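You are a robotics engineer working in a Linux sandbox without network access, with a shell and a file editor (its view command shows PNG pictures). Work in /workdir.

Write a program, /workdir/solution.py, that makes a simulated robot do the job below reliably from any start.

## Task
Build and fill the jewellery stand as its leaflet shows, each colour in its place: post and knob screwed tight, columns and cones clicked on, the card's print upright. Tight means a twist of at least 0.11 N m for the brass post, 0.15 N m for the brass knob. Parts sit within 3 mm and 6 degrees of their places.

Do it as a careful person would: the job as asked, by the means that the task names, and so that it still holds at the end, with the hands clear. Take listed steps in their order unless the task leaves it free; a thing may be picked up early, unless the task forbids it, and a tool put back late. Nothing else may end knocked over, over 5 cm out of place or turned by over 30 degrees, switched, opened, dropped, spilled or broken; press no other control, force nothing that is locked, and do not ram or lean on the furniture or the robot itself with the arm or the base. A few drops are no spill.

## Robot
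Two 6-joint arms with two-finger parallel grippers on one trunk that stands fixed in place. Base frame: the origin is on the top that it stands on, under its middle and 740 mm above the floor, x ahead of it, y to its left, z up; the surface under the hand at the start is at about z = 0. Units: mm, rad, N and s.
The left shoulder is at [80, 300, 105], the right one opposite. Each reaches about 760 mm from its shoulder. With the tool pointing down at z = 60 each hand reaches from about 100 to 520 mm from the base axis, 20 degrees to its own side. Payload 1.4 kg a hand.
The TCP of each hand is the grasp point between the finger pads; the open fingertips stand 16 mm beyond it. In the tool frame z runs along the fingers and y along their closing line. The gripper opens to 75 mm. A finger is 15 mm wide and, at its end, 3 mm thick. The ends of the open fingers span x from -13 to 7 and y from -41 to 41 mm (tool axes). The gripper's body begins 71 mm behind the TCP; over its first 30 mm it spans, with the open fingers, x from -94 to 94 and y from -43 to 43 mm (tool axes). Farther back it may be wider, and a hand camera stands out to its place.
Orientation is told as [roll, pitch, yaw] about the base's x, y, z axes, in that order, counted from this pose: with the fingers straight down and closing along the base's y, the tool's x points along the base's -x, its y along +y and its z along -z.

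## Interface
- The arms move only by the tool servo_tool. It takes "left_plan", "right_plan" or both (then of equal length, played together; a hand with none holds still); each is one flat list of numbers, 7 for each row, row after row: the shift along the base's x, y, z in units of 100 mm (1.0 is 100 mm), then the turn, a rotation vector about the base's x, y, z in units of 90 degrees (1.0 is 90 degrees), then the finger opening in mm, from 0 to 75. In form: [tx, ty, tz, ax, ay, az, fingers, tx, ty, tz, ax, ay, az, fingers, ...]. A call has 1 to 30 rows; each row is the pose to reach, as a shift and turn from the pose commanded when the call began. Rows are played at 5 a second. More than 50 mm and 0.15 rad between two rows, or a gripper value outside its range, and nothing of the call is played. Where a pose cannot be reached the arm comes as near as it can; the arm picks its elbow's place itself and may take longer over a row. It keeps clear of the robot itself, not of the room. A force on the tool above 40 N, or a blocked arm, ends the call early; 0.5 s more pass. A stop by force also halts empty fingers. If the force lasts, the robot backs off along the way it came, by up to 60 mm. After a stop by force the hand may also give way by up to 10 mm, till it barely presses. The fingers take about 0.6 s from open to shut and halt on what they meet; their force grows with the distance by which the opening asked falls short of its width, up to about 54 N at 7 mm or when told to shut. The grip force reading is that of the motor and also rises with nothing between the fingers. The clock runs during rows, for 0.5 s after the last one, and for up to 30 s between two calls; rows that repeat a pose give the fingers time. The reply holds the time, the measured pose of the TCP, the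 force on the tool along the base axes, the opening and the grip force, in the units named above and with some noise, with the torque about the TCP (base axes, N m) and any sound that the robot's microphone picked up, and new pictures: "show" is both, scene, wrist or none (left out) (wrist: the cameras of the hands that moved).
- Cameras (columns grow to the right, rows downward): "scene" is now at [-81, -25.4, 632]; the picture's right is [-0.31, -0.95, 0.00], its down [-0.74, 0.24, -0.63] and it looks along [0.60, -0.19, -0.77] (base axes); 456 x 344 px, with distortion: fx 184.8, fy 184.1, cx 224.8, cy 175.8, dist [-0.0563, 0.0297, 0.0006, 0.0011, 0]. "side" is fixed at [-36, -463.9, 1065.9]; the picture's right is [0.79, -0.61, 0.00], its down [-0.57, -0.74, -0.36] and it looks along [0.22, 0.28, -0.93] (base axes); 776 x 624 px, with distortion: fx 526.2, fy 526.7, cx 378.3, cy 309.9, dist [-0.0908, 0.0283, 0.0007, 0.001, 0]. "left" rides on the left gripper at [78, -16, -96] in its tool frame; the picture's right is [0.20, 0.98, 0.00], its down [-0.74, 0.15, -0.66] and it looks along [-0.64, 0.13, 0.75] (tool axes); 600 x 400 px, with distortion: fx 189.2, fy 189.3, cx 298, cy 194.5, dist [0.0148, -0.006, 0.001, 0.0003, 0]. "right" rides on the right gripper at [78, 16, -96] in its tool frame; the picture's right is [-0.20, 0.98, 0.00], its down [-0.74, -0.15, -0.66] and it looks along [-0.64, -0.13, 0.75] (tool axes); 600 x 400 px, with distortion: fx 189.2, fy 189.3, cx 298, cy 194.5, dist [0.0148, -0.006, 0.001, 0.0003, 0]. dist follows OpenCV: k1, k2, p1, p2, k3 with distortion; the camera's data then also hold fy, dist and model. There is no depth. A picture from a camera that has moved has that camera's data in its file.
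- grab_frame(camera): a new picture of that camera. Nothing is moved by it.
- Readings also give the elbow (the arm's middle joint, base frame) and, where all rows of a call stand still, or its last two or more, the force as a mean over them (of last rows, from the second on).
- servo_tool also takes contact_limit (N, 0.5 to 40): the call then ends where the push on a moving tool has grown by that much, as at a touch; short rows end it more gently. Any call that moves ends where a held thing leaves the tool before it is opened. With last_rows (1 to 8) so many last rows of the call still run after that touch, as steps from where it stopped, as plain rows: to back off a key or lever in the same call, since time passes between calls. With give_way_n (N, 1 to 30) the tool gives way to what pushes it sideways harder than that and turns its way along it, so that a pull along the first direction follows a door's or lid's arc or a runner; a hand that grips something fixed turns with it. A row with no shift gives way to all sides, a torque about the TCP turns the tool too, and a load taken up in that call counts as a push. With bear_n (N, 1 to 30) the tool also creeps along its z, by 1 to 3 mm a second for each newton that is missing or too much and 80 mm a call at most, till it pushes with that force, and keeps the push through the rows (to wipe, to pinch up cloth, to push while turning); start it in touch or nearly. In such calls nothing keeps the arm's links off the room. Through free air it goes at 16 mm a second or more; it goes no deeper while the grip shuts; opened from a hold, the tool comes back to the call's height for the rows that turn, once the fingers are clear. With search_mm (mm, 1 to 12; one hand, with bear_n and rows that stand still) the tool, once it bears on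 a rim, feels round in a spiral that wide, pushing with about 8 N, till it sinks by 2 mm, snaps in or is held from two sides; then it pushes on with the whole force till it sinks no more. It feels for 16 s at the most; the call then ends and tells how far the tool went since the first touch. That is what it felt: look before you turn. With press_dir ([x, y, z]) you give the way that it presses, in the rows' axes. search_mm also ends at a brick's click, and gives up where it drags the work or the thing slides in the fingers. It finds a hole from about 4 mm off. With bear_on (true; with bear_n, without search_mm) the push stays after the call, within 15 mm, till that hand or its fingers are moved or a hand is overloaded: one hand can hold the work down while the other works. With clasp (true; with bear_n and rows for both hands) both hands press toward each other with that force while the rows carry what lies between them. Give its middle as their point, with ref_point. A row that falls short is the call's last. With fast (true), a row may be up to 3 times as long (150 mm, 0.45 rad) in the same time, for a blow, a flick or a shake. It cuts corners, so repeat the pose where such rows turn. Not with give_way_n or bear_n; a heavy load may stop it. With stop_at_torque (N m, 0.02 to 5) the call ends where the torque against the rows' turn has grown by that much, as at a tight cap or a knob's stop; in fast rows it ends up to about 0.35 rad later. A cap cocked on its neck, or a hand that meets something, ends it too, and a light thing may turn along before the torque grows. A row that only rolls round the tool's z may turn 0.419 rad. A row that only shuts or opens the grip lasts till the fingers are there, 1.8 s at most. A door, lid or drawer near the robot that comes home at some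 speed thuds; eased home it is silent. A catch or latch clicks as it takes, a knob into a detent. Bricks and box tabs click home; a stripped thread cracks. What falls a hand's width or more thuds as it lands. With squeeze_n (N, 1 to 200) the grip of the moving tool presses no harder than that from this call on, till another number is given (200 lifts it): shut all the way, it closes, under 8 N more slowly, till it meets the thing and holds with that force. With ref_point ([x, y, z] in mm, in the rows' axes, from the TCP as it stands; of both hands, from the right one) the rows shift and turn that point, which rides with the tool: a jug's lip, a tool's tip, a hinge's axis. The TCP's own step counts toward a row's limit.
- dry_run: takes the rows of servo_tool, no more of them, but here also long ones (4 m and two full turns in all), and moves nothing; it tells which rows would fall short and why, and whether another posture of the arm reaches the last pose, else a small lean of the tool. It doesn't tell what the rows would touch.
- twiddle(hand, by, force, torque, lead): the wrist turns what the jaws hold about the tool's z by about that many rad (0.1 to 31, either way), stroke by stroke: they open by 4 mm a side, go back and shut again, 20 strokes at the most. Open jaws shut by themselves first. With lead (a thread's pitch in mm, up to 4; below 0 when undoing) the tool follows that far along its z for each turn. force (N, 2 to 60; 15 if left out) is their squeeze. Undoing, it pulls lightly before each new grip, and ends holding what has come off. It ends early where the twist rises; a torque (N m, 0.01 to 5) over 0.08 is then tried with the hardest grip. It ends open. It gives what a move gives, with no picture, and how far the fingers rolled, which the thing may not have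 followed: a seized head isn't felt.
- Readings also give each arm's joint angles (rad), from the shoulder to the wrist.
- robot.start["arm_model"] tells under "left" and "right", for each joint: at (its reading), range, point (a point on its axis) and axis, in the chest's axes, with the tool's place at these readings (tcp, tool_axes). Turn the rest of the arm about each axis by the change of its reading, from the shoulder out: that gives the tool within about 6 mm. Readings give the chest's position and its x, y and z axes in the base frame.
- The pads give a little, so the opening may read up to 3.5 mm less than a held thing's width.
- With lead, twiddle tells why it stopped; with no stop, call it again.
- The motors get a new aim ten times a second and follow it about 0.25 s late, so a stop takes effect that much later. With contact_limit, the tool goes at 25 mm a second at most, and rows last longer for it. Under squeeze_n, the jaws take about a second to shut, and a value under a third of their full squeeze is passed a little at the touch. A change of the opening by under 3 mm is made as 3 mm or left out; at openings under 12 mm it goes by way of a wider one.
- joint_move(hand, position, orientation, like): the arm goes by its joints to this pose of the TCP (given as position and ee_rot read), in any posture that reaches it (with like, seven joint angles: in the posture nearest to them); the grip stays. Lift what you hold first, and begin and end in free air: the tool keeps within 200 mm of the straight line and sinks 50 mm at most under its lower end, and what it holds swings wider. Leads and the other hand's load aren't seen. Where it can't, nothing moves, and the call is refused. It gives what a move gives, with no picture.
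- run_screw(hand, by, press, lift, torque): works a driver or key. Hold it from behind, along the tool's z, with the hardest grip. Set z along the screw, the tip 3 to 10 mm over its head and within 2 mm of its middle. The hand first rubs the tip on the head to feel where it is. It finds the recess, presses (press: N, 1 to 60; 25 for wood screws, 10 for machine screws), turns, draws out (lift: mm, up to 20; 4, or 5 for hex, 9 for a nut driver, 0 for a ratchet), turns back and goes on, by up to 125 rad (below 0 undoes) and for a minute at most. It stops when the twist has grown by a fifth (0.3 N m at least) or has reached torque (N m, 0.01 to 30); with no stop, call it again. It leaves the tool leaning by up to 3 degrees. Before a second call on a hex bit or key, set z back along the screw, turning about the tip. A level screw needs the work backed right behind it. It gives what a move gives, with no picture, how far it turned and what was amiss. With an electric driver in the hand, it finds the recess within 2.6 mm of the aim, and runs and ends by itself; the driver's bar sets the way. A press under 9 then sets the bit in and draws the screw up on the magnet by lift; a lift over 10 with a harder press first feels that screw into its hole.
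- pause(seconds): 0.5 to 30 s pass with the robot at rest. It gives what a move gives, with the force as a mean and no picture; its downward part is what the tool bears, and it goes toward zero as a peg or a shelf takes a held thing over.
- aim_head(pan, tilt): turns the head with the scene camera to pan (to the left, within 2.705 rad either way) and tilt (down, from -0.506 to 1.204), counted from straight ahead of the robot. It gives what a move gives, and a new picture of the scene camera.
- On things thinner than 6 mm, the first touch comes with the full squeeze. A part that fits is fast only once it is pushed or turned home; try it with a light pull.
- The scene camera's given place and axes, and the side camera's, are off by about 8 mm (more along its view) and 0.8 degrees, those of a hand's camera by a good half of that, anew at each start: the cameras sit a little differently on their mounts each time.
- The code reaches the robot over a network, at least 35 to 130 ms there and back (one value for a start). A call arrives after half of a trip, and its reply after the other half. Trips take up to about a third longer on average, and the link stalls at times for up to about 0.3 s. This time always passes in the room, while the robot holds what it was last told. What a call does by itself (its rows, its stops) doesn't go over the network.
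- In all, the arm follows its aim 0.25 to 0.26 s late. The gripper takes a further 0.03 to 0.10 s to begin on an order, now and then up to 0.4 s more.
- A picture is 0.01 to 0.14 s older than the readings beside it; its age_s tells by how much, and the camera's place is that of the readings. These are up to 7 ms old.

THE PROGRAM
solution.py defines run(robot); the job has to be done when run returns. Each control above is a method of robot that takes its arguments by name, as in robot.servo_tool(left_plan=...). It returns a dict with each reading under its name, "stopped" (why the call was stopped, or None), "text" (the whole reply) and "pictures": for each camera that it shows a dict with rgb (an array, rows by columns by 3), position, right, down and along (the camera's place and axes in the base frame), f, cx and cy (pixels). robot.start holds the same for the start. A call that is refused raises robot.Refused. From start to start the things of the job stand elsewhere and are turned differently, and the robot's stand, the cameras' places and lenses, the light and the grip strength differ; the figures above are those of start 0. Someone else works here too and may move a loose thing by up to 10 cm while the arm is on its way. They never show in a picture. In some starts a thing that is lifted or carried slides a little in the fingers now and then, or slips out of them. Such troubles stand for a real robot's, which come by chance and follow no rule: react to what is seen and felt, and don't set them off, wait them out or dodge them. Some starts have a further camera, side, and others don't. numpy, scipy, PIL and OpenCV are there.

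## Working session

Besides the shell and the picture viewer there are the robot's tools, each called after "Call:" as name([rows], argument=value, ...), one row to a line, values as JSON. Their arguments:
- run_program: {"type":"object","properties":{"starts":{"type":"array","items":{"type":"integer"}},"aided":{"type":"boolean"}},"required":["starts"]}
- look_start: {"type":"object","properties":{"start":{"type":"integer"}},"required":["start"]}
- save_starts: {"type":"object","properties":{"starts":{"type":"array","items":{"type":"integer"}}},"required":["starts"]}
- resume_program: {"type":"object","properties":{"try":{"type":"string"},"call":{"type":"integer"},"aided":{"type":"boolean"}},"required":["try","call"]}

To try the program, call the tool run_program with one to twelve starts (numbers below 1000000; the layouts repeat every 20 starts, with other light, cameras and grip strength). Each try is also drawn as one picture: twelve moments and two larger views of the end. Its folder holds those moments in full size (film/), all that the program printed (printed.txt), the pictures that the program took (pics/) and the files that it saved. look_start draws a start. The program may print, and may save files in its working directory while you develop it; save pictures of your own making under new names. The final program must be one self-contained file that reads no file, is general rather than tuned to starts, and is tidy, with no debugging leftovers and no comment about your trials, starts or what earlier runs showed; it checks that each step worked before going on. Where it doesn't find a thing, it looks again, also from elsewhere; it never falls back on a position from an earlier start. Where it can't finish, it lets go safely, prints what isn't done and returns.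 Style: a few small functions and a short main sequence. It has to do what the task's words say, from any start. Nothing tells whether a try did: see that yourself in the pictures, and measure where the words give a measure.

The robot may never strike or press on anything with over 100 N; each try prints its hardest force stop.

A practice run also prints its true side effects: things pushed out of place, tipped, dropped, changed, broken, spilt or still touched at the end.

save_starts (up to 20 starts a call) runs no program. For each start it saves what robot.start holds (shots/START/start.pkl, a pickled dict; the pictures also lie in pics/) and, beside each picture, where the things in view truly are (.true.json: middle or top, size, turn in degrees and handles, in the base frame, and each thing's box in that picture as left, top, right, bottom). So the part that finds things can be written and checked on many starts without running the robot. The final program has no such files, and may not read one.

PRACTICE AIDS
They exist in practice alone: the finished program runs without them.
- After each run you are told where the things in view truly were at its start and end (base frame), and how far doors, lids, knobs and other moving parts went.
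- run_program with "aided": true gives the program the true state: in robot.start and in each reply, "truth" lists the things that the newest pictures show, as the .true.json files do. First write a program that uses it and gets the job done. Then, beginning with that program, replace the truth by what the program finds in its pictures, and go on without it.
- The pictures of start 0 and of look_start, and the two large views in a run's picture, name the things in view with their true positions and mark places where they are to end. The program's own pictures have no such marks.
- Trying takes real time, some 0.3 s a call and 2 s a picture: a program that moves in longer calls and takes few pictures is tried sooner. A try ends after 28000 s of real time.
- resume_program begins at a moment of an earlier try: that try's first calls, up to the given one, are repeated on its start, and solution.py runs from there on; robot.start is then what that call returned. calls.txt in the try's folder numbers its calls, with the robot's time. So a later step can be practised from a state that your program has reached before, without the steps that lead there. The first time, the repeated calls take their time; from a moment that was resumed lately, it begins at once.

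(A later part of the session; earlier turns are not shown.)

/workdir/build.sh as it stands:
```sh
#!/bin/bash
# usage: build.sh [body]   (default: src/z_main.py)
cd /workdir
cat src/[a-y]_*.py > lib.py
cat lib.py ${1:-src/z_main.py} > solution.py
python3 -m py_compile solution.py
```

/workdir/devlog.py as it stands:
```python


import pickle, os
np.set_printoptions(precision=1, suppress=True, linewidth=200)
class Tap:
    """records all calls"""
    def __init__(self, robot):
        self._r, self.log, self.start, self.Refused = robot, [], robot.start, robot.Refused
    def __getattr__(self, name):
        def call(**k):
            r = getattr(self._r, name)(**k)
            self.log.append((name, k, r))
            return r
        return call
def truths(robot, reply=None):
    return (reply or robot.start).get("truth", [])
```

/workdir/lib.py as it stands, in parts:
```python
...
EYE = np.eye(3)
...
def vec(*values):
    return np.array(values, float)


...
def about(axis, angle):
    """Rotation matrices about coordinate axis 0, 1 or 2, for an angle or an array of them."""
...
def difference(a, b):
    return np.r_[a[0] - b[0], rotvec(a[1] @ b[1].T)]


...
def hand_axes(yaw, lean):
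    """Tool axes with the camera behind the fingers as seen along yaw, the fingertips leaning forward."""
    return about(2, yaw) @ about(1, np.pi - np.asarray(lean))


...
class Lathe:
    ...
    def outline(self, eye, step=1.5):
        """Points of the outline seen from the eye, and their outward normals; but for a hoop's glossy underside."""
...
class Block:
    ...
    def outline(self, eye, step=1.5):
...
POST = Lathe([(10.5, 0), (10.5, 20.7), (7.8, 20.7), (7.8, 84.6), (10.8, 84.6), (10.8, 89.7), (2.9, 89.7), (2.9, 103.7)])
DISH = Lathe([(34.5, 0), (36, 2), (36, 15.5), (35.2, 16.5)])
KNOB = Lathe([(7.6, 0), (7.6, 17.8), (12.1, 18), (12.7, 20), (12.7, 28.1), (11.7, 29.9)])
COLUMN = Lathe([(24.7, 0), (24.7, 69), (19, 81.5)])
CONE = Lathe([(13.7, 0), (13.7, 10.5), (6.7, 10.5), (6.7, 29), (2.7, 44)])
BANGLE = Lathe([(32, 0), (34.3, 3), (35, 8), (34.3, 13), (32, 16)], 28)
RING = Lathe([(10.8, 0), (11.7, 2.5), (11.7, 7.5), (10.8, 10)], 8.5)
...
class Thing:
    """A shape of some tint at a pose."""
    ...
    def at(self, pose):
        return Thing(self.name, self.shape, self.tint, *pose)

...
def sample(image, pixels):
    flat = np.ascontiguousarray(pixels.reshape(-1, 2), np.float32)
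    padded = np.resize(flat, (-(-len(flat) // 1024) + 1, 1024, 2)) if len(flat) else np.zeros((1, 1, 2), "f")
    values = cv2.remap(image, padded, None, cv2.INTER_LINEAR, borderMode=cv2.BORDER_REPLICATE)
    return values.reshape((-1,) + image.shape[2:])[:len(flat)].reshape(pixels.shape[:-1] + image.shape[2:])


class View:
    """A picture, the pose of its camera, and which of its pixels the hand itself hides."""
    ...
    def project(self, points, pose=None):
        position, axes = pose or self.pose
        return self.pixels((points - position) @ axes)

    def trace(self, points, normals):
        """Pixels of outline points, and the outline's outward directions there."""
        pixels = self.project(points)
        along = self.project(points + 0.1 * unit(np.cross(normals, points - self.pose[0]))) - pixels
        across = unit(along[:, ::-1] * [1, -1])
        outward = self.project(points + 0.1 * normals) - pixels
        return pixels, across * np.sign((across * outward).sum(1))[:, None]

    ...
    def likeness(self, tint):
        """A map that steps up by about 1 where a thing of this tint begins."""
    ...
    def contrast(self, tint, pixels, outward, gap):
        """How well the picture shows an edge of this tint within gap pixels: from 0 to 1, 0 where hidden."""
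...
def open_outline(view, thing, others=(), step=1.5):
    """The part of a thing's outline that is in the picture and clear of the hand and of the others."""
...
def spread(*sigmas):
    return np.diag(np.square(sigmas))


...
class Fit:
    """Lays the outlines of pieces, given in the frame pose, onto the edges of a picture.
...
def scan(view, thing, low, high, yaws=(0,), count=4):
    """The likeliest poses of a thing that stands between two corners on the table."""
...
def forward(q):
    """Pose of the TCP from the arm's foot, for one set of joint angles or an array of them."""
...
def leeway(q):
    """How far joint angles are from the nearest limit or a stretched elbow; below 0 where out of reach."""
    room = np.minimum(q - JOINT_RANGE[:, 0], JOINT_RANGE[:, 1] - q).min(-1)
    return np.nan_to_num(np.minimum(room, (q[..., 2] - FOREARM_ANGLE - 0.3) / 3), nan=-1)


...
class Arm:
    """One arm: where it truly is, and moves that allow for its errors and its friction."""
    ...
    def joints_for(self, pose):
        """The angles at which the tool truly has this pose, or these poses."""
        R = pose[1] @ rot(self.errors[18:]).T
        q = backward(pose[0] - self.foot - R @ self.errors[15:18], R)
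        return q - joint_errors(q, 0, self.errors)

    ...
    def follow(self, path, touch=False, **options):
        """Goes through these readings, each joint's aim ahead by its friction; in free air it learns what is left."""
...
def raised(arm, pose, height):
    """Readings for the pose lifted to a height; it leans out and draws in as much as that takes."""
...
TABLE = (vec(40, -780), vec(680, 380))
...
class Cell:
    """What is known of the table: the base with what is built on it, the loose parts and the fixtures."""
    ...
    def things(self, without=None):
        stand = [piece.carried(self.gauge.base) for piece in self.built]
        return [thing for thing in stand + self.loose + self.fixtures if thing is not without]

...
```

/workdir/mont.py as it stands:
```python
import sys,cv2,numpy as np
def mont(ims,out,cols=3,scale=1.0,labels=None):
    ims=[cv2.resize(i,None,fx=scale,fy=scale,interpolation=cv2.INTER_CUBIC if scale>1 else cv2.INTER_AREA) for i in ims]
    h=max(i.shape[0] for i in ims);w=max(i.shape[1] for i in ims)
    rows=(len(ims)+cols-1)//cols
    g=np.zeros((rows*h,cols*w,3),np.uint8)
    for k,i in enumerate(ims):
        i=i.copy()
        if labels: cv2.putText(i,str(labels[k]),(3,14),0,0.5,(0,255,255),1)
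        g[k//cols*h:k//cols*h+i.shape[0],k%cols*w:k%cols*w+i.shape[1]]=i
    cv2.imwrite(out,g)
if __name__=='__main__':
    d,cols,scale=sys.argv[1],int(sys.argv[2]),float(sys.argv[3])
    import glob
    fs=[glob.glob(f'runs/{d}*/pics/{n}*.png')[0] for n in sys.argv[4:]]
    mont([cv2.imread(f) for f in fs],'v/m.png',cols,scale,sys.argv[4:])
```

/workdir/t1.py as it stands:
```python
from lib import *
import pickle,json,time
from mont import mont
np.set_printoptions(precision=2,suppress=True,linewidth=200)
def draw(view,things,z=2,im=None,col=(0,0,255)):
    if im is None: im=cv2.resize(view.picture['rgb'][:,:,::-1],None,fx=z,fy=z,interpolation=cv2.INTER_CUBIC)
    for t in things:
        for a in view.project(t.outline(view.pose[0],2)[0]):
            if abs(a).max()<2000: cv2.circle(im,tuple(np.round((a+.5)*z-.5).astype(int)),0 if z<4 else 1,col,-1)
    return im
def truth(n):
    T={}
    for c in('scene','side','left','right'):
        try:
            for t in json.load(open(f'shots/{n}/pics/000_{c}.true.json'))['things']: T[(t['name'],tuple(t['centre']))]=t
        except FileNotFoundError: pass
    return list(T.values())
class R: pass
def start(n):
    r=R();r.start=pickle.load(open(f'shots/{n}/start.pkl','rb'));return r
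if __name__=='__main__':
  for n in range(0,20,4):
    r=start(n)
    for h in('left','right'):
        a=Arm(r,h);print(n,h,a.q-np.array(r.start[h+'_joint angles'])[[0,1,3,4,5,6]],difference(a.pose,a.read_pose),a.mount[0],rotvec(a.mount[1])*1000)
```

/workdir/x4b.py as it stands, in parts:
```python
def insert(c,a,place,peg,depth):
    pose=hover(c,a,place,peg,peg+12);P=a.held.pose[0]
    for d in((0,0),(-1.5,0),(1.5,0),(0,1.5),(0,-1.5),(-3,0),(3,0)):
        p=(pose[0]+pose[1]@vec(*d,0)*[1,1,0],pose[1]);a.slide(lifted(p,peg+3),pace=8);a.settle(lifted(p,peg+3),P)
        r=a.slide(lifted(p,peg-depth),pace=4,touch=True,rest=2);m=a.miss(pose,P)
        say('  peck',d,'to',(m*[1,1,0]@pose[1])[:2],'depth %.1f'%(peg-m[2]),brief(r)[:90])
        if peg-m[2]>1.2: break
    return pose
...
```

View /workdir/v/m.png

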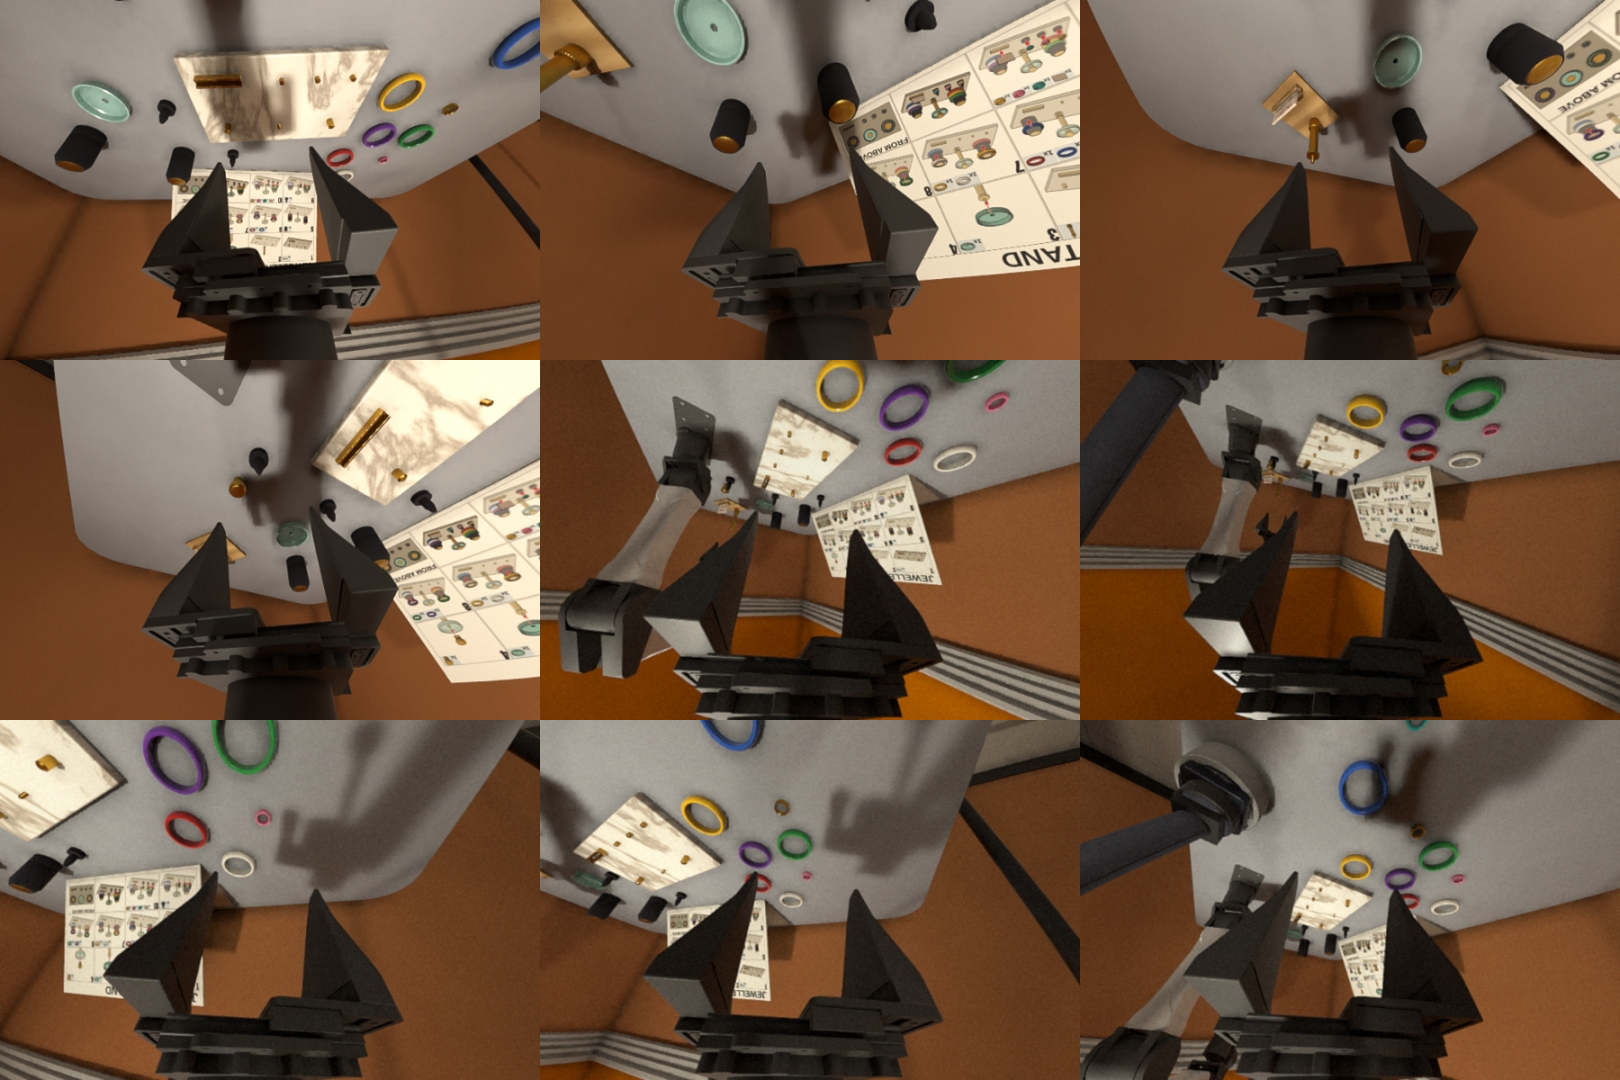

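```bash
cd /workdir; cat > sv.py <<'EOF'
from t1 import *
def load(n,run='012'):
    S=pickle.load(open(f'runs/{run}_start{n}/survey.pkl','rb'));c=Cell(start(n));c.gauge.base=S['base'];V=[]
    for pic,pose,free,side in S['views']:
        v=View(pic,pose);v.free=free.astype(np.float32);V.append(v)
    return c,V,S
KINDS=[Thing('column',COLUMN,'black',(0,0,0)),Thing('dish',DISH,'mint',(0,0,0)),Thing('post',POST,'brass',(0,0,8)),Thing('knob',KNOB,'brass',(0,0,0)),Thing('cone',CONE,'black',(0,0,0))]
KINDS+=[Thing(k+' bangle',BANGLE,{'white':'light'}.get(k,k),(0,0,0)) for k in 'red blue yellow white green purple'.split()]
KINDS+=[Thing(k+' ring',RING,{'gold':'brass'}.get(k,k),(0,0,0)) for k in 'gold pink teal'.split()]
def true_at(n,name):
    T=truth(n)
    if name=='post': return [vec(*t['centre'])*[1,1,0]+about(2,np.radians(t['yaw']))@vec(0,66,8) for t in T if t['name']=='price card']
    return [vec(*t['centre'])*[1,1,0] for t in T if name in t['name']]
EOF
cat > t12.py <<'EOF'
from sv import *
import sys
out=[]
for n in map(int,sys.argv[1:]):
    c,V,S=load(n);t0=time.time()
    for i in (0,1,4,6,7,8,15,16,17):
        v=V[i]
        for k in KINDS:
            for p in scan(v,k,*TABLE,count=5):
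                f=Fit(v,[k.at((np.zeros(3),EYE))],p,spread(4,4,1,.004,.004,1e-4),c.things())
                t=k.at(f.pose);pts,nr=open_outline(v,t,c.things());allp=t.outline(v.pose[0])[0]
                if not len(pts): continue
                px,o=v.trace(pts,nr);like=v.likeness(k.tint)
                d=min([np.hypot(*(f.pose[0]-x)[:2]) for x in true_at(n,k.name)]+[999])
                out.append(dict(n=n,i=i,name=k.name,p=f.pose[0],d=d,share=f.share,m=f.matched[0],vis=len(pts)/len(allp),con=v.contrast(k.tint,px,o,1.6).mean(),inside=sample(like,px-1.6*o).mean(),dist=np.linalg.norm(f.pose[0]-v.pose[0])))
    print(n,time.time()-t0)
pickle.dump(out,open(f'/tmp/o{sys.argv[1]}.pkl','wb'))
EOF
export OMP_NUM_THREADS=1; python3 t12.py 0 1 2 3 4 5 & python3 t12.py 6 7 8 9 10 11; wait
```

```text
6 17.532323122024536
7 16.593156814575195
8 16.110749006271362
9 16.669116497039795
10 16.524743795394897
11 18.069128036499023
0 17.7366623878479
1 16.933114051818848
2 16.29963517189026
3 16.898455142974854
4 17.100489854812622
5 17.868424892425537
```

```bash
cd /workdir; cat > /tmp/a.py <<'EOF'
import pickle,numpy as np
O=pickle.load(open('/tmp/o0.pkl','rb'))+pickle.load(open('/tmp/o6.pkl','rb'))
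for name in dict.fromkeys(o['name'] for o in O):
    for lab,sel in(('T',lambda o:o['d']<12),('F',lambda o:o['d']>=12)):
        X=[o for o in O if o['name']==name and sel(o) and o['vis']>.5 and o['dist']<520 and (lab=='T' or o['share']>.55)]
        if not X: continue
        q=lambda k:'%s %s'%(k,np.round(np.percentile([o[k] for o in X],[5,50,95]),2))
        print(name,lab,len(X),len({o['n'] for o in X}),q('share'),q('con'),q('inside'),q('d') if lab=='T' else '')
EOF
python3 /tmp/a.py
```

```text
column T 107 12 share [0.37 0.95 1.  ] con [0.6  0.92 1.  ] inside [-7.98 -7.48 -6.81] d [ 3.89  8.6  11.55]
column F 37 10 share [0.58 0.91 1.  ] con [0.65 0.89 0.96] inside [-8.07 -7.68 -6.68] 
dish T 36 12 share [0.63 0.79 0.93] con [0.66 0.81 0.9 ] inside [0.85 0.95 0.99] d [ 4.53  8.42 11.25]
dish F 18 9 share [0.58 0.74 0.89] con [0.45 0.72 0.9 ] inside [0.7  0.91 0.99] 
post T 30 9 share [0.48 0.73 0.87] con [0.39 0.59 0.71] inside [0.84 0.96 0.99] d [ 5.98  9.33 11.72]
post F 25 8 share [0.57 0.74 0.85] con [0.46 0.6  0.67] inside [0.82 0.96 0.98] 
knob F 54 12 share [0.56 0.81 0.97] con [0.47 0.77 0.88] inside [0.76 0.93 1.  ] 
cone T 64 12 share [0.95 1.   1.  ] con [0.84 1.   1.  ] inside [-7.8  -7.25 -5.96] d [ 3.13  6.05 11.22]
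cone F 74 12 share [0.91 0.98 1.  ] con [0.95 1.   1.  ] inside [-7.86 -7.4  -5.89] 
red bangle T 37 11 share [0.69 0.79 0.95] con [0.68 0.75 0.84] inside [0.74 0.82 0.92] d [ 3.46  7.56 11.23]
red bangle F 12 6 share [0.71 0.79 0.92] con [0.63 0.7  0.77] inside [0.69 0.76 0.86] 
blue bangle T 26 12 share [0.5  0.77 0.89] con [0.6  0.79 0.86] inside [0.64 0.87 0.96] d [ 2.91  7.16 10.01]
blue bangle F 3 3 share [0.62 0.62 0.63] con [0.68 0.74 0.82] inside [0.74 0.85 0.91] 
yellow bangle T 27 12 share [0.6  0.72 0.86] con [0.63 0.76 0.86] inside [0.68 0.88 0.94] d [ 2.75  7.4  11.6 ]
yellow bangle F 5 4 share [0.6  0.67 0.73] con [0.63 0.63 0.84] inside [0.69 0.74 0.93] 
white bangle T 21 10 share [0.73 0.82 0.89] con [0.76 0.86 0.93] inside [20.84 21.1  21.51] d [ 2.02  7.51 11.4 ]
white bangle F 32 11 share [0.58 0.69 0.85] con [0.51 0.71 0.87] inside [19.42 21.02 21.55] 
green bangle T 29 10 share [0.63 0.73 0.88] con [0.72 0.79 0.88] inside [0.79 0.85 0.95] d [ 2.92  7.57 11.24]
green bangle F 8 5 share [0.62 0.73 0.82] con [0.72 0.78 0.83] inside [0.8  0.86 0.91] 
purple bangle T 47 12 share [0.63 0.78 0.88] con [0.61 0.73 0.82] inside [0.76 0.84 0.9 ] d [ 4.75  8.37 10.44]
purple bangle F 9 7 share [0.64 0.77 0.87] con [0.67 0.72 0.79] inside [0.76 0.83 0.88] 
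gold ring T 20 10 share [0.57 0.8  1.  ] con [0.49 0.7  0.8 ] inside [0.56 0.84 0.97] d [ 3.61  6.82 11.5 ]
gold ring F 32 12 share [0.56 0.65 0.89] con [0.42 0.59 0.9 ] inside [0.7  0.95 0.99] 
pink ring T 28 11 share [0.35 0.7  0.84] con [0.44 0.67 0.84] inside [0.73 0.91 0.99] d [ 4.22  8.44 11.08]
pink ring F 17 8 share [0.56 0.68 0.8 ] con [0.3  0.65 0.84] inside [0.63 0.88 0.99] 
teal ring T 7 5 share [0.3  0.69 0.76] con [0.23 0.67 0.87] inside [0.42 0.86 0.98] d [ 2.67  6.93 11.42]
teal ring F 4 3 share [0.59 0.61 0.76] con [0.29 0.52 0.84] inside [0.4  0.68 0.97] 
```

```bash
cd /workdir; cat > /tmp/a.py <<'EOF'
import sys;sys.path.insert(0,'/workdir')
from sv import *
O=pickle.load(open('/tmp/o0.pkl','rb'))+pickle.load(open('/tmp/o6.pkl','rb'))
for n in range(12):
    X=[o for o in O if o['n']==n]
    for o in X:
        T=true_at(n,o['name']);o['t']=min(T,key=lambda x:np.hypot(*(o['p']-x)[:2])) if T else vec(999,0,0)
    G=[o for o in X if o['d']<25 and o['i']<9 and o['share']>.6 and o['dist']<450]
    P=np.array([o['p'][:2] for o in G]);Q=np.array([o['t'][:2] for o in G]);a,b=P-P.mean(0),Q-Q.mean(0)
    th=np.arctan2((a[:,0]*b[:,1]-a[:,1]*b[:,0]).sum(),(a*b).sum());R=about(2,th)[:2,:2]
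    for o in X: o['e']=R@(o['p'][:2]-P.mean(0))+Q.mean(0)-o['t'][:2];o['d']=np.hypot(*o['e'])
    L=[o for o in X if o['i']>9 and o['d']<40 and o['share']>.55 and o['dist']<420]
    print(n,'rot %.0f'%(th*1e3),'shift',Q.mean(0)-P.mean(0),'right res %.1f max %.1f'%(np.median([o['d'] for o in G]),max(o['d'] for o in G)),'left res %.1f max %.1f'%(np.median([o['d'] for o in L]),max(o['d'] for o in L)))
for name in dict.fromkeys(o['name'] for o in O):
    if name in('knob','cone'): continue
    X=[o for o in O if o['name']==name and o['d']>=25 and o['vis']>.5 and o['dist']<520 and o['share']>.55 and o['con']>.45]
    print(name,len(X),[(o['n'],o['i'],int(o['p'][0]),int(o['p'][1]),round(float(o['share']),2),round(float(o['con']),2)) for o in X][:7])
for n in (0,4,6,10):
  for name in('knob','cone'): print(n,name,[(o['i'],int(o['p'][0]),int(o['p'][1]),round(float(o['share']),1),round(float(o['con']),1)) for o in O if o['n']==n and o['name']==name and o['d']>25 and o['vis']>.5 and o['dist']<520 and o['share']>.5])
EOF
python3 /tmp/a.py
```

```text
0 rot 1 shift [-5.94  2.2 ] right res 1.7 max 6.4 left res 11.6 max 21.5
1 rot -1 shift [6.49 2.66] right res 3.1 max 5.8 left res 4.9 max 9.9
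2 rot 1 shift [-10.08   1.84] right res 1.9 max 7.1 left res 15.4 max 17.2
3 rot 7 shift [-3.25  6.18] right res 2.6 max 5.2 left res 8.4 max 11.5
4 rot 5 shift [6.83 3.44] right res 3.2 max 6.0 left res 6.8 max 12.1
5 rot 11 shift [-1.85  5.61] right res 2.7 max 5.9 left res 3.7 max 6.1
6 rot 7 shift [11.79  6.06] right res 3.2 max 5.7 left res 5.6 max 9.2
7 rot 9 shift [-11.73   5.59] right res 2.5 max 6.3 left res 12.6 max 20.4
8 rot 9 shift [0.89 5.48] right res 1.4 max 3.8 left res 8.6 max 21.0
9 rot -6 shift [-10.59  -0.86] right res 2.5 max 4.5 left res 10.0 max 14.4
10 rot 5 shift [-11.6   3.8] right res 2.3 max 5.6 left res 16.4 max 21.6
11 rot 9 shift [8.03 8.49] right res 3.1 max 4.9 left res 8.3 max 14.2
column 2 [(1, 6, 685, -429, 0.57, 0.66), (5, 17, 74, -223, 0.56, 0.56)]
dish 5 [(0, 15, 358, 115, 0.55, 0.55), (2, 15, 358, 126, 0.71, 0.64), (6, 16, 218, -11, 0.59, 0.53), (11, 0, 383, -122, 0.73, 0.7), (11, 15, 345, 115, 0.63, 0.45)]
post 7 [(4, 8, 353, -696, 0.67, 0.6), (6, 0, 343, -645, 0.73, 0.54), (6, 6, 341, -653, 0.74, 0.58), (6, 6, 341, -653, 0.75, 0.58), (6, 8, 344, -652, 0.84, 0.65), (6, 8, 347, -657, 0.85, 0.67), (6, 8, 352, -663, 0.81, 0.67)]
red bangle 0 []
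blue bangle 0 []
yellow bangle 0 []
white bangle 21 [(0, 0, 252, -14, 0.63, 0.62), (0, 16, 261, -17, 0.63, 0.73), (0, 17, 270, -32, 0.63, 0.55), (1, 0, 242, 7, 0.71, 0.72), (1, 16, 244, 9, 0.66, 0.83), (1, 17, 250, 4, 0.61, 0.71), (2, 0, 216, 4, 0.67, 0.67)]
green bangle 0 []
purple bangle 0 []
gold ring 17 [(0, 1, 149, -508, 0.56, 0.67), (0, 7, 244, -760, 0.59, 0.46), (2, 1, 144, -539, 0.64, 0.72), (3, 6, 445, -755, 0.59, 0.45), (3, 8, 335, -667, 0.62, 0.48), (4, 1, 90, -518, 0.6, 0.67), (4, 8, 355, -700, 0.88, 0.66)]
pink ring 3 [(0, 17, 477, 91, 0.75, 0.7), (0, 17, 475, 92, 0.78, 0.69), (7, 16, 470, -3, 0.58, 0.46)]
teal ring 0 []
0 knob [(1, 154, -478, 0.8, 0.7), (7, 246, -769, 0.6, 0.7), (8, 153, -479, 0.7, 0.6)]
0 cone [(0, 445, -319, 1.0, 0.9), (1, 446, -320, 1.0, 1.0), (4, 444, -319, 1.0, 1.0), (6, 444, -322, 0.8, 1.0), (8, 441, -320, 1.0, 1.0)]
4 knob [(1, 103, -489, 1.0, 0.8), (1, 103, -490, 1.0, 0.8), (7, 390, -742, 0.8, 0.8), (7, 390, -741, 0.8, 0.8), (7, 391, -743, 0.8, 0.8), (8, 100, -492, 0.8, 0.8), (8, 330, -664, 0.6, 0.5)]
4 cone [(0, 369, -436, 1.0, 1.0), (0, 369, -435, 1.0, 1.0), (1, 368, -435, 1.0, 1.0), (6, 368, -439, 1.0, 1.0), (7, 364, -440, 1.0, 1.0), (7, 406, -764, 0.5, 0.5)]
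6 knob [(1, 119, -402, 0.9, 0.7), (7, 400, -718, 0.6, 0.7), (8, 116, -406, 0.8, 0.7), (8, 342, -651, 0.6, 0.4)]
6 cone []
10 knob [(1, 179, -424, 0.9, 0.8)]
10 cone [(0, 475, -351, 1.0, 1.0), (0, 476, -351, 1.0, 1.0), (1, 475, -350, 1.0, 1.0), (1, 476, -351, 1.0, 1.0), (1, 474, -349, 1.0, 1.0), (4, 473, -349, 1.0, 1.0), (4, 473, -349, 1.0, 1.0), (6, 470, -353, 1.0, 1.0), (8, 468, -350, 0.9, 1.0)]
```

```bash
cd /workdir; cat > /tmp/a.py <<'EOF'
import sys;sys.path.insert(0,'/workdir')
from sv import *
ims=[]
for n in (0,2,3,5,7,9,10,11):
    c,V,S=load(n);t=[t for t in truth(n) if t['name']=='price card'][0];p=vec(*t['centre'])+about(2,np.radians(t['yaw']))@vec(0,30,0)
    v=V[7];u=v.project(p).astype(int);im=cv2.copyMakeBorder(v.picture['rgb'][:,:,::-1],80,80,80,80,0);ims.append(im[u[1]:u[1]+160,u[0]:u[0]+160])
mont(ims,'v/m.png',4,2.2)
for n in (1,5,8,11):
    c,V,S=load(n)
    for name,i,r in(('dish',6,20),('green',16,31),('white',15,31),('yellow',16,31)):
        v=V[i];k=[k for k in KINDS if name in k.name][0];P=scan(v,k,*TABLE)
        if not P: continue
        p=min(P,key=lambda p:np.linalg.norm(p[0]-true_at(n,name)[0]));f=Fit(v,[k.at((np.zeros(3),EYE))],p,spread(4,4,1,.004,.004,1e-4))
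        a=np.linspace(0,6.28,60);px=v.project(f.pose[0]+np.c_[r*np.cos(a),r*np.sin(a),(14 if r>30 else 3)+0*a])
        print(n,name,[np.percentile(sample(x,px),[10,50,90]) for x in v.hsv])
    print('  table',[np.percentile(sample(x,V[16].project(np.c_[np.linspace(200,500,50),[280]*50,[0]*50])),[10,50,90]) for x in V[16].hsv])
EOF
python3 /tmp/a.py
```

```text
1 dish [array([167.19, 168.29, 169.82]), array([0.19, 0.19, 0.2 ]), array([156.94, 174.11, 181.34])]
1 green [array([126.8 , 129.36, 131.59]), array([0.45, 0.51, 0.57]), array([124.72, 132.71, 141.5 ])]
1 white [array([40.01, 78.14, 93.89]), array([0.04, 0.05, 0.11]), array([198.41, 232.18, 237.88])]
1 yellow [array([46.68, 47.84, 49.67]), array([0.59, 0.68, 0.75]), array([209.74, 218.81, 230.5 ])]
  table [array([ 23.06,  29.59, 194.73]), array([0.01, 0.05, 0.12]), array([113.36, 127.77, 158.98])]
5 dish [array([162.79, 164.41, 166.19]), array([0.19, 0.19, 0.2 ]), array([183.2 , 189.3 , 196.59])]
5 green [array([126.06, 128.24, 130.67]), array([0.44, 0.5 , 0.59]), array([111.88, 124.77, 135.24])]
5 white [array([30.12, 54.23, 83.62]), array([0.04, 0.06, 0.23]), array([141.2 , 224.06, 234.73])]
5 yellow [array([ 44.96, 140.22, 208.82]), array([0.01, 0.02, 0.8 ]), array([143.63, 152.37, 237.25])]
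  table [array([18.95, 26.4 , 41.  ]), array([0.02, 0.08, 0.21]), array([ 74.24,  99.04, 139.83])]
8 dish [array([166.46, 167.33, 168.39]), array([0.19, 0.19, 0.2 ]), array([184.16, 193.81, 201.22])]
8 green [array([126.26, 129.16, 130.47]), array([0.42, 0.5 , 0.56]), array([103.08, 121.84, 136.32])]
8 white [array([ 63.18,  87.85, 104.41]), array([0.02, 0.03, 0.05]), array([205.72, 215.04, 227.69])]
8 yellow [array([45.72, 47.33, 48.77]), array([0.58, 0.68, 0.73]), array([209.16, 218.89, 231.01])]
  table [array([ 20.72,  27.51, 340.8 ]), array([0.01, 0.14, 0.18]), array([ 92.7 ,  98.08, 149.42])]
11 dish [array([162.99, 164.83, 165.87]), array([0.18, 0.18, 0.19]), array([182.99, 193.24, 204.  ])]
11 green [array([125.67, 127.67, 131.  ]), array([0.43, 0.5 , 0.57]), array([137.41, 155.45, 166.58])]
11 white [array([ 33.13,  76.83, 113.64]), array([0.03, 0.05, 0.14]), array([170.27, 222.54, 230.73])]
11 yellow [array([ 46.26,  59.26, 214.3 ]), array([0.01, 0.4 , 0.57]), array([178.97, 219.63, 238.95])]
  table [array([16.48, 22.54, 33.26]), array([0.02, 0.08, 0.16]), array([107.85, 130.3 , 173.5 ])]
```

View /workdir/v/m.png

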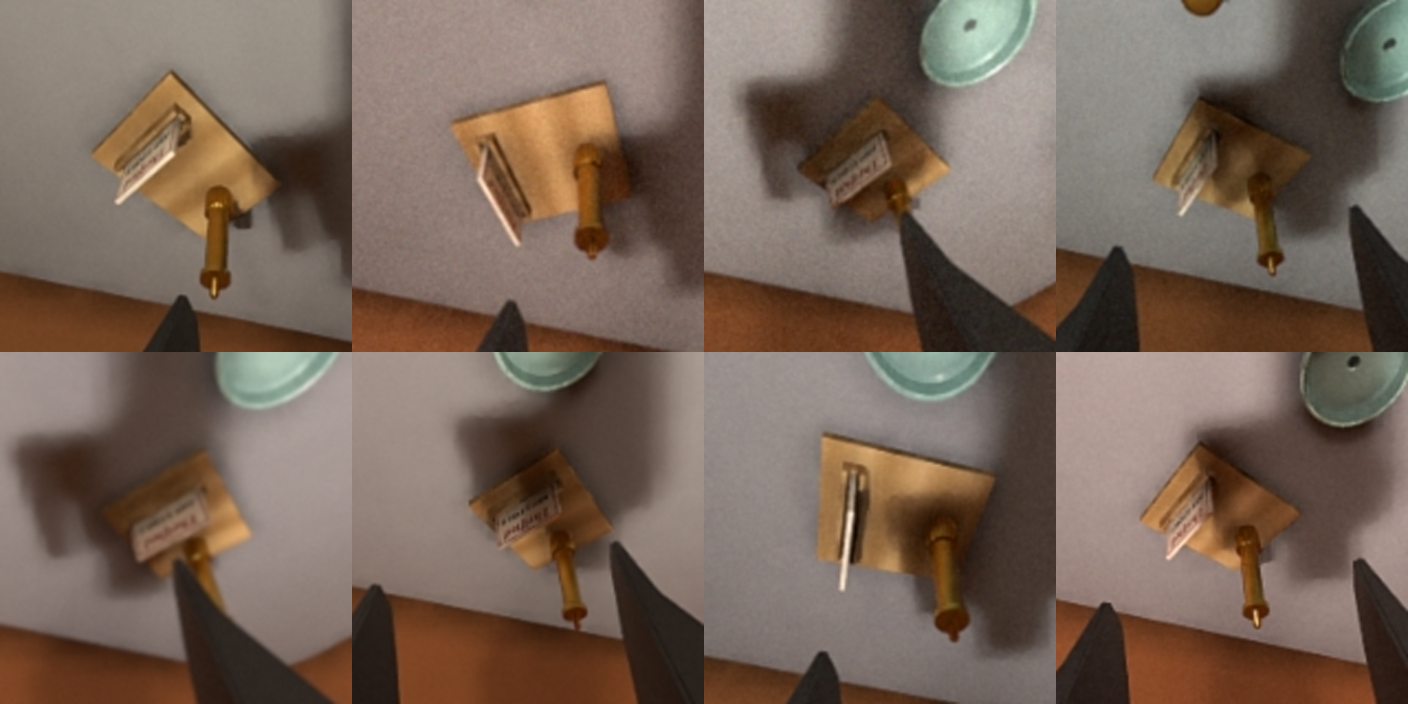

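```bash
cd /workdir; python3 - <<'EOF'
import pickle,glob,collections,re
C=collections.Counter();ex={}
for f in glob.glob('runs/01[01]*/log.pkl'):
    for i,(n,k,r) in enumerate(pickle.load(open(f,'rb')),1):
        for l in r['text'].split('\n'):
            if not l.startswith(('left_','right_','chest','head','time')):
                key=re.sub(r'[-\d.]+','#',l)[:150];C[key]+=1;ex[key]=(f[5:16],i,l,r['stopped'],r['right_position'],r['right_ee_rot'])
for k,v in C.most_common(): print(v,ex[k])
L=pickle.load(open('runs/011_start10/log.pkl','rb'));print(L[-1][2].keys())
EOF
cat runs/011_start10/dbg.txt | head -30
```

```text
knob [ 176.9 -424.1   -0.7]
pick cone yaw 0.26 lean -0.10 cost 106.5
  locate cone [95] [95] [11.4 -3.6  1.4 -2.3  1.4 -0. ]
  locate cone [99] [99] [-1.   1.8  1.4 -1.7  0.8  0. ]
  settled 4 [ 7.  -7.9 19. ] [-2.6 -0.4 -1.7 -0.6  2.7  5.3]
  down [ 7.  -7.9 48.9]
  shut t38 F[0.7, 0.2, 0.4] M[0.0, -0.02, 0.01] w0.0 f42 | None | 
  locate cone [99] [99] [-0.3  0.4  0.4 -1.3  1.  -0. ]
  held [ 3.  10.7 78.6]
  up t40 F[-0.8, 1.6, -2.7] M[-0.03, -0.01, -0.01] w0.0 f42 | None | 
  inhand [99] [9] [ 0.1  0.2  0.  -6.7  1.9  0.2] foot [ 0.3  0.7 -0. ]
put cone yaw 0.79 cost 0.0
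  base [209  24  50  54   0  29  29  31] [175  22  45  49   0  29  24  31] [0.1 1.4 0.4 6.6 0.6 2.8] True
  inhand [99] [0] [0. 0. 0. 0. 0. 0.] foot [-0. -0. -0.]
  base [199  12  50  54   0  29  29  31] [165  11  40  49   0  25  26  31] [-0.7  1.1  0.1  5.5  0.3 -1.8] True
  inhand [99] [0] [0. 0. 0. 0. 0. 0.] foot [-0. -0. -0.]
  settled 2 [-0.3  0.6 -0.3] [-2.9 -1.9 -3.   2.2 -3.1  2.5]
  peck (0, 0) to [-0.2  1.7] depth 4.2 t49 F[0.0, -0.1, 1.2] M[0.02, 0.05, -0.02] w0.0 f42 | None | 
  push 4 [ 5.2  4.9 -0.4] t52 F[-0.5, -0.1, 1.3] M[-0.03, 0.05, -0.04] w0.0 f42 | None | 
  push 8 [10.7 10.1 -4.9] t54 F[0.4, 0.3, 2.5] M[-0.01, 0.02, -0.03] w0.0 f42 | None | 
  push 12 [ 14.3  13.4 -11.4] t55 F[-0.7, 0.5, 1.4] M[-0.02, 0.04, 0.0] w0.0 f43 | None | 
  push 16 [ 20.   18.4 -17.8] t57 F[-0.7, 0.4, 2.4] M[0.0, 0.05, -0.03] w0.0 f42 | None | 
  push 20 [ 23.1  22.2 -23.7] t59 F[-0.5, 0.1, 1.7] M[0.04, 0.05, 0.01] w0.0 f42 | None | 
  push 25 [ 29.9  27.4 -30.8] t60 F[1.0, 0.2, 1.9] M[0.0, 0.05, 0.0] w0.0 f42 | None | 
  push 30 [ 34.7  31.7 -38.1] t62 F[-0.5, 1.1, 2.0] M[-0.01, 0.09, -0.05] w0.0 f43 | None | 
  locate cone [12] [0] [0. 0. 0. 0. 0. 0.]
  stands [-139.7  -13.6  -19.8] [ 67.1 -80.5]
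pick cone yaw -0.52 lean 0.10 cost 0.0
  locate cone [102] [98] [10.5 -2.2  1.  -4.6  2.1 -0.1]
  locate cone [103] [99] [ 0.2  0.1  0.4 -4.   1.9 -0. ]Traceback (most recent call last):
  File "<stdin>", line 7, in <module>
KeyError: 'right_position'
```

```bash
cd /workdir; python3 - <<'EOF'
import pickle,glob,collections,re
C=collections.Counter();ex={}
for f in glob.glob('runs/01[01]*/log.pkl'):
    for i,(n,k,r) in enumerate(pickle.load(open(f,'rb')),1):
        for l in r['text'].split('\n'):
            if not l.startswith(('left_','right_','chest','head','time')):
                key=re.sub(r'[-\d.]+','#',l)[:90];C[key]+=1;ex[key]=(f[5:16],i,l[:330],r.get('stopped'),r.get('right_position'),r.get('right_ee_rot'))
for k,v in C.most_common(): print(v,ex[k])
L=pickle.load(open('runs/011_start10/log.pkl','rb'));print(L[-1][2].keys())
EOF
```

```text
1411 ('010_start1/', 45, "right joints allow a turn about the tool's z of: [0.0, -4.363]", None, [343.0, -242.6, 114.9], [0.007, 0.016, -1.988])
9 ('011_start12', 44, 'heard: snap', None, [252.9, -178.9, 51.6], [0.026, -0.106, 0.325])
8 ('011_start10', 23, "right hand out of reach, approached as far as the arm can: row 1 (row 1: the arm would meet the robot's body; short by 5.0 mm and 0.017 rad)", None, [124.5, -370.8, 82.7], [0.021, 0.092, 0.105])
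6 ('010_start1/', 40, 'fingers rolled: 0.052', 'the arm has no room for the strokes', [342.8, -245.2, 95.5], [0.002, 0.014, -1.997])
6 ('010_start1/', 40, 'strokes: 3', 'the arm has no room for the strokes', [342.8, -245.2, 95.5], [0.002, 0.014, -1.997])
6 ('010_start1/', 42, 'taken', None, None, None)
4 ('011_start9/', 258, 'stopped in row 6 (right hand): the torque grew by the amount asked; the commanded pose is now the measured one', 'stopped in row 6 (right hand): the torque grew by the amount asked; the commanded pose is now the measured one', [343.8, -234.0, 140.6], [0.03, 0.065, 1.43])
4 ('010_start1/', 40, 'stopped: the arm has no room for the strokes', 'the arm has no room for the strokes', [342.8, -245.2, 95.5], [0.002, 0.014, -1.997])
1 ('011_start7/', 168, 'right hand out of reach, approached as far as the arm can: row 30 (row 30: joint 4 at its end (1 is at the shoulder); short by 4.0 mm and 0.035 rad)', None, [357.2, -246.3, 168.6], [0.009, -0.024, 1.868])
1 ('011_start4/', 147, 'stopped in row 1 (right hand): the held thing left the tool; the commanded pose is now the measured one', 'stopped in row 1 (right hand): the held thing left the tool; the commanded pose is now the measured one', [292.8, -371.9, 66.7], [-0.016, -0.045, -0.738])
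dict_keys(['stopped', 'text', 'time', 'left_position', 'left_ee_rot', 'left_force', 'left_moment', 'left_grip_width', 'left_grip_force', 'left_joint angles', 'left_elbow', 'right_position', 'right_ee_rot', 'right_force', 'right_moment', 'right_grip_width', 'right_grip_force', 'right_joint angles', 'right_elbow', "right joints allow a turn about the tool's z of", 'chest position', 'chest axes', 'head pan, tilt', 'truth', 'pictures'])
```

```bash
cd /workdir; cat > x6.py <<'EOF'
def run(robot):
    a=Arm(robot,'right');a.follow([raised(a,a.pose,200)])
    a.follow([a.joints_for((a.foot+about(2,-.5)@vec(260,0,160),hand_axes(-.5,.2)))]);rng=np.random.default_rng(0);out=[]
    while len(out)<260:
        b=rng.uniform(-1.6,1.4);r=rng.uniform(50,150);pose=(a.foot+about(2,b)@vec(r,0,rng.uniform(18,130)),hand_axes(b+rng.uniform(-2,2),rng.uniform(-.7,.4)))
        q=a.joints_for(pose)
        if leeway(q)<.02: continue
        path=a.aim+(q-a.aim)*np.r_[.1,.2,.3,np.linspace(.4,1,27)][:,None]
        steps=[difference(forward(x),forward(a.aim)) for x in path]
        r=robot.dry_run(right_plan=[float(x) for s in steps for x in (*s[:3]/100,*s[3:]/(np.pi/2),40)])
        out.append((path,{k:v for k,v in r.items() if k!='pictures'}))
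    pickle.dump(out,open('dry.pkl','wb'))
EOF
cat devlog.py x6.py > /tmp/b.py; ./build.sh /tmp/b.py
```

```text
(no output)
```

Call:
run_program(starts=[10], aided=true)

```text
start 10: the program ran to its end; ended at 41 s after 262 calls; force stops 0; side effects: none; picture: runs/013_start10/film.png
truly, at the start (base frame, mm): marble base middle [296.0, -236.0, 19.0], turned -86.0 degrees; red bangle middle [450.0, -35.0, 8.0], turned -176.0 degrees; yellow bangle middle [129.0, -128.0, 8.0], turned -171.0 degrees; green bangle middle [339.0, 106.0, 8.0], turned -171.0 degrees; blue bangle middle [180.0, 87.0, 8.0], turned 157.0 degrees; white bangle middle [505.0, 83.0, 8.0], turned 178.0 degrees; purple bangle middle [287.0, -26.0, 8.0], turned -173.0 degrees; gold ring middle [388.0, 232.0, 5.0], turned 176.0 degrees; pink ring middle [422.0, 92.0, 5.0], turned 157.0 degrees; teal ring middle [182.0, 193.0, 5.0], turned -169.0 degrees; trinket dish middle [215.0, -522.0, 8.0], turned -175.0 degrees; price card middle [208.0, -640.0, 31.0], turned -80.0 degrees; bangle column middle [439.0, -426.0, 41.0], turned -88.0 degrees; bangle column middle [491.0, -517.0, 41.0], turned -80.0 degrees; ring cone middle [116.0, -368.0, 22.0], turned -126.0 degrees; ring cone middle [291.0, -456.0, 22.0], turned -81.0 degrees
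truly, at the end (base frame, mm): marble base middle [296.0, -236.0, 19.0], turned -86.0 degrees; red bangle middle [450.0, -35.0, 8.0], turned -176.0 degrees; yellow bangle middle [129.0, -128.0, 8.0], turned -171.0 degrees; green bangle middle [339.0, 106.0, 8.0], turned -171.0 degrees; blue bangle middle [180.0, 87.0, 8.0], turned 157.0 degrees; white bangle middle [505.0, 83.0, 8.0], turned 178.0 degrees; purple bangle middle [287.0, -26.0, 8.0], turned -173.0 degrees; gold ring middle [388.0, 232.0, 5.0], turned 176.0 degrees; pink ring middle [422.0, 92.0, 5.0], turned 157.0 degrees; teal ring middle [182.0, 193.0, 5.0], turned -169.0 degrees; trinket dish middle [215.0, -522.0, 8.0], turned -175.0 degrees; price card middle [208.0, -640.0, 31.0], turned -80.0 degrees; bangle column middle [439.0, -426.0, 41.0], turned -88.0 degrees; bangle column middle [491.0, -517.0, 41.0], turned -80.0 degrees; ring cone middle [116.0, -368.0, 22.0], turned -126.0 degrees; ring cone middle [291.0, -456.0, 22.0], turned -81.0 degrees
```

```bash
cd /workdir; cat > /tmp/a.py <<'EOF'
import sys;sys.path.insert(0,'/workdir')
from t1 import *
import re,collections
D=pickle.load(open('runs/013_start10/dry.pkl','rb'))
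print(D[0][1]);print([d[1]['text'][:400] for d in D if 'meet' in d[1]['text']][:2])
print(collections.Counter(re.sub(r'[-\d.]+|, ','',d[1]['text'])[:110] for d in D).most_common(8))
EOF
python3 /tmp/a.py
```

```text
{'stopped': None, 'text': "right hand would fall short: row 17, 18, 19, 20, 21, 22, 23, 24, 25, 26, 27, 28, 29, 30 (row 17: the arm would meet the robot's body; short by 6.0 mm and 0.035 rad; no clear posture reaches the last pose from here)", 'right hand would fall short': "row 17, 18, 19, 20, 21, 22, 23, 24, 25, 26, 27, 28, 29, 30 (row 17: the arm would meet the robot's body; short by 6.0 mm and 0.035 rad; no clear posture reaches the last pose from here)", 'truth': [{'name': 'marble base', 'centre': [296.0, -236.0, 19.0], 'size': [300.0, 170.0, 38.0], 'yaw': -86.0, 'tilt': 0, 'foot_top_z': [0.0, 38.0]}, {'name': 'red bangle', 'centre': [450.0, -35.0, 8.0], 'size': [70.0, 70.0, 16.0], 'yaw': -176.0, 'tilt': 0, 'foot_top_z': [0.0, 16.0]}, {'name': 'yellow bangle', 'centre': [129.0, -128.0, 8.0], 'size': [70.0, 70.0, 16.0], 'yaw': -171.0, 'tilt': 0, 'foot_top_z': [0.0, 16.0]}, {'name': 'green bangle', 'centre': [339.0, 106.0, 8.0], 'size': [70.0, 70.0, 16.0], 'yaw': -171.0, 'tilt': 0, 'foot_top_z': [0.0, 16.0]}, {'name': 'blue bangle', 'centre': [180.0, 87.0, 8.0], 'size': [70.0, 70.0, 16.0], 'yaw': 157.0, 'tilt': 0, 'foot_top_z': [0.0, 16.0]}, {'name': 'white bangle', 'centre': [505.0, 83.0, 8.0], 'size': [70.0, 70.0, 16.0], 'yaw': 178.0, 'tilt': 0, 'foot_top_z': [0.0, 16.0]}, {'name': 'purple bangle', 'centre': [287.0, -26.0, 8.0], 'size': [70.0, 70.0, 16.0], 'yaw': -173.0, 'tilt': 0, 'foot_top_z': [0.0, 16.0]}, {'name': 'gold ring', 'centre': [388.0, 232.0, 5.0], 'size': [24.0, 23.0, 10.0], 'yaw': 176.0, 'tilt': 0, 'foot_top_z': [0.0, 10.0]}, {'name': 'pink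 ring', 'centre': [422.0, 92.0, 5.0], 'size': [24.0, 23.0, 10.0], 'yaw': 157.0, 'tilt': 0, 'foot_top_z': [0.0, 10.0]}, {'name': 'teal ring', 'centre': [182.0, 193.0, 5.0], 'size': [24.0, 23.0, 10.0], 'yaw': -169.0, 'tilt': 0, 'foot_top_z': [0.0, 10.0]}, {'name': 'trinket dish', 'centre': [215.0, -522.0, 8.0], 'size': [72.0, 72.0, 16.0], 'yaw': -175.0, 'tilt': 0, 'foot_top_z': [0.0, 17.0]}, {'name': 'price card', 'centre': [208.0, -640.0, 31.0], 'size': [60.0, 3.0, 45.0], 'yaw': -80.0, 'tilt': 0, 'foot_top_z': [8.0, 53.0]}, {'name': 'bangle column', 'centre': [439.0, -426.0, 41.0], 'size': [50.0, 50.0, 82.0], 'yaw': -88.0, 'tilt': 0, 'foot_top_z': [0.0, 82.0]}, {'name': 'bangle column', 'centre': [491.0, -517.0, 41.0], 'size': [50.0, 50.0, 82.0], 'yaw': -80.0, 'tilt': 0, 'foot_top_z': [0.0, 82.0]}, {'name': 'ring cone', 'centre': [116.0, -368.0, 22.0], 'size': [28.0, 27.0, 44.0], 'yaw': -126.0, 'tilt': 0, 'foot_top_z': [0.0, 44.0]}, {'name': 'ring cone', 'centre': [291.0, -456.0, 22.0], 'size': [28.0, 27.0, 44.0], 'yaw': -81.0, 'tilt': 0, 'foot_top_z': [0.0, 44.0]}]}
["right hand would fall short: row 17, 18, 19, 20, 21, 22, 23, 24, 25, 26, 27, 28, 29, 30 (row 17: the arm would meet the robot's body; short by 6.0 mm and 0.035 rad; no clear posture reaches the last pose from here)", "right hand would fall short: row 24, 25, 26, 27, 28, 29, 30 (row 24: the arm would meet the robot's body; short by 4.0 mm and 0.035 rad; no clear posture reaches the last pose from here; it does with the tool turned by [-0.454, -0.244, -0.122] rad about the base axes)"]
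[("right hand would fall short: row  (row : the arm would meet the robot's body; short by  mm and  rad; no clear ", 164), ('every row is in reach', 96)]
```

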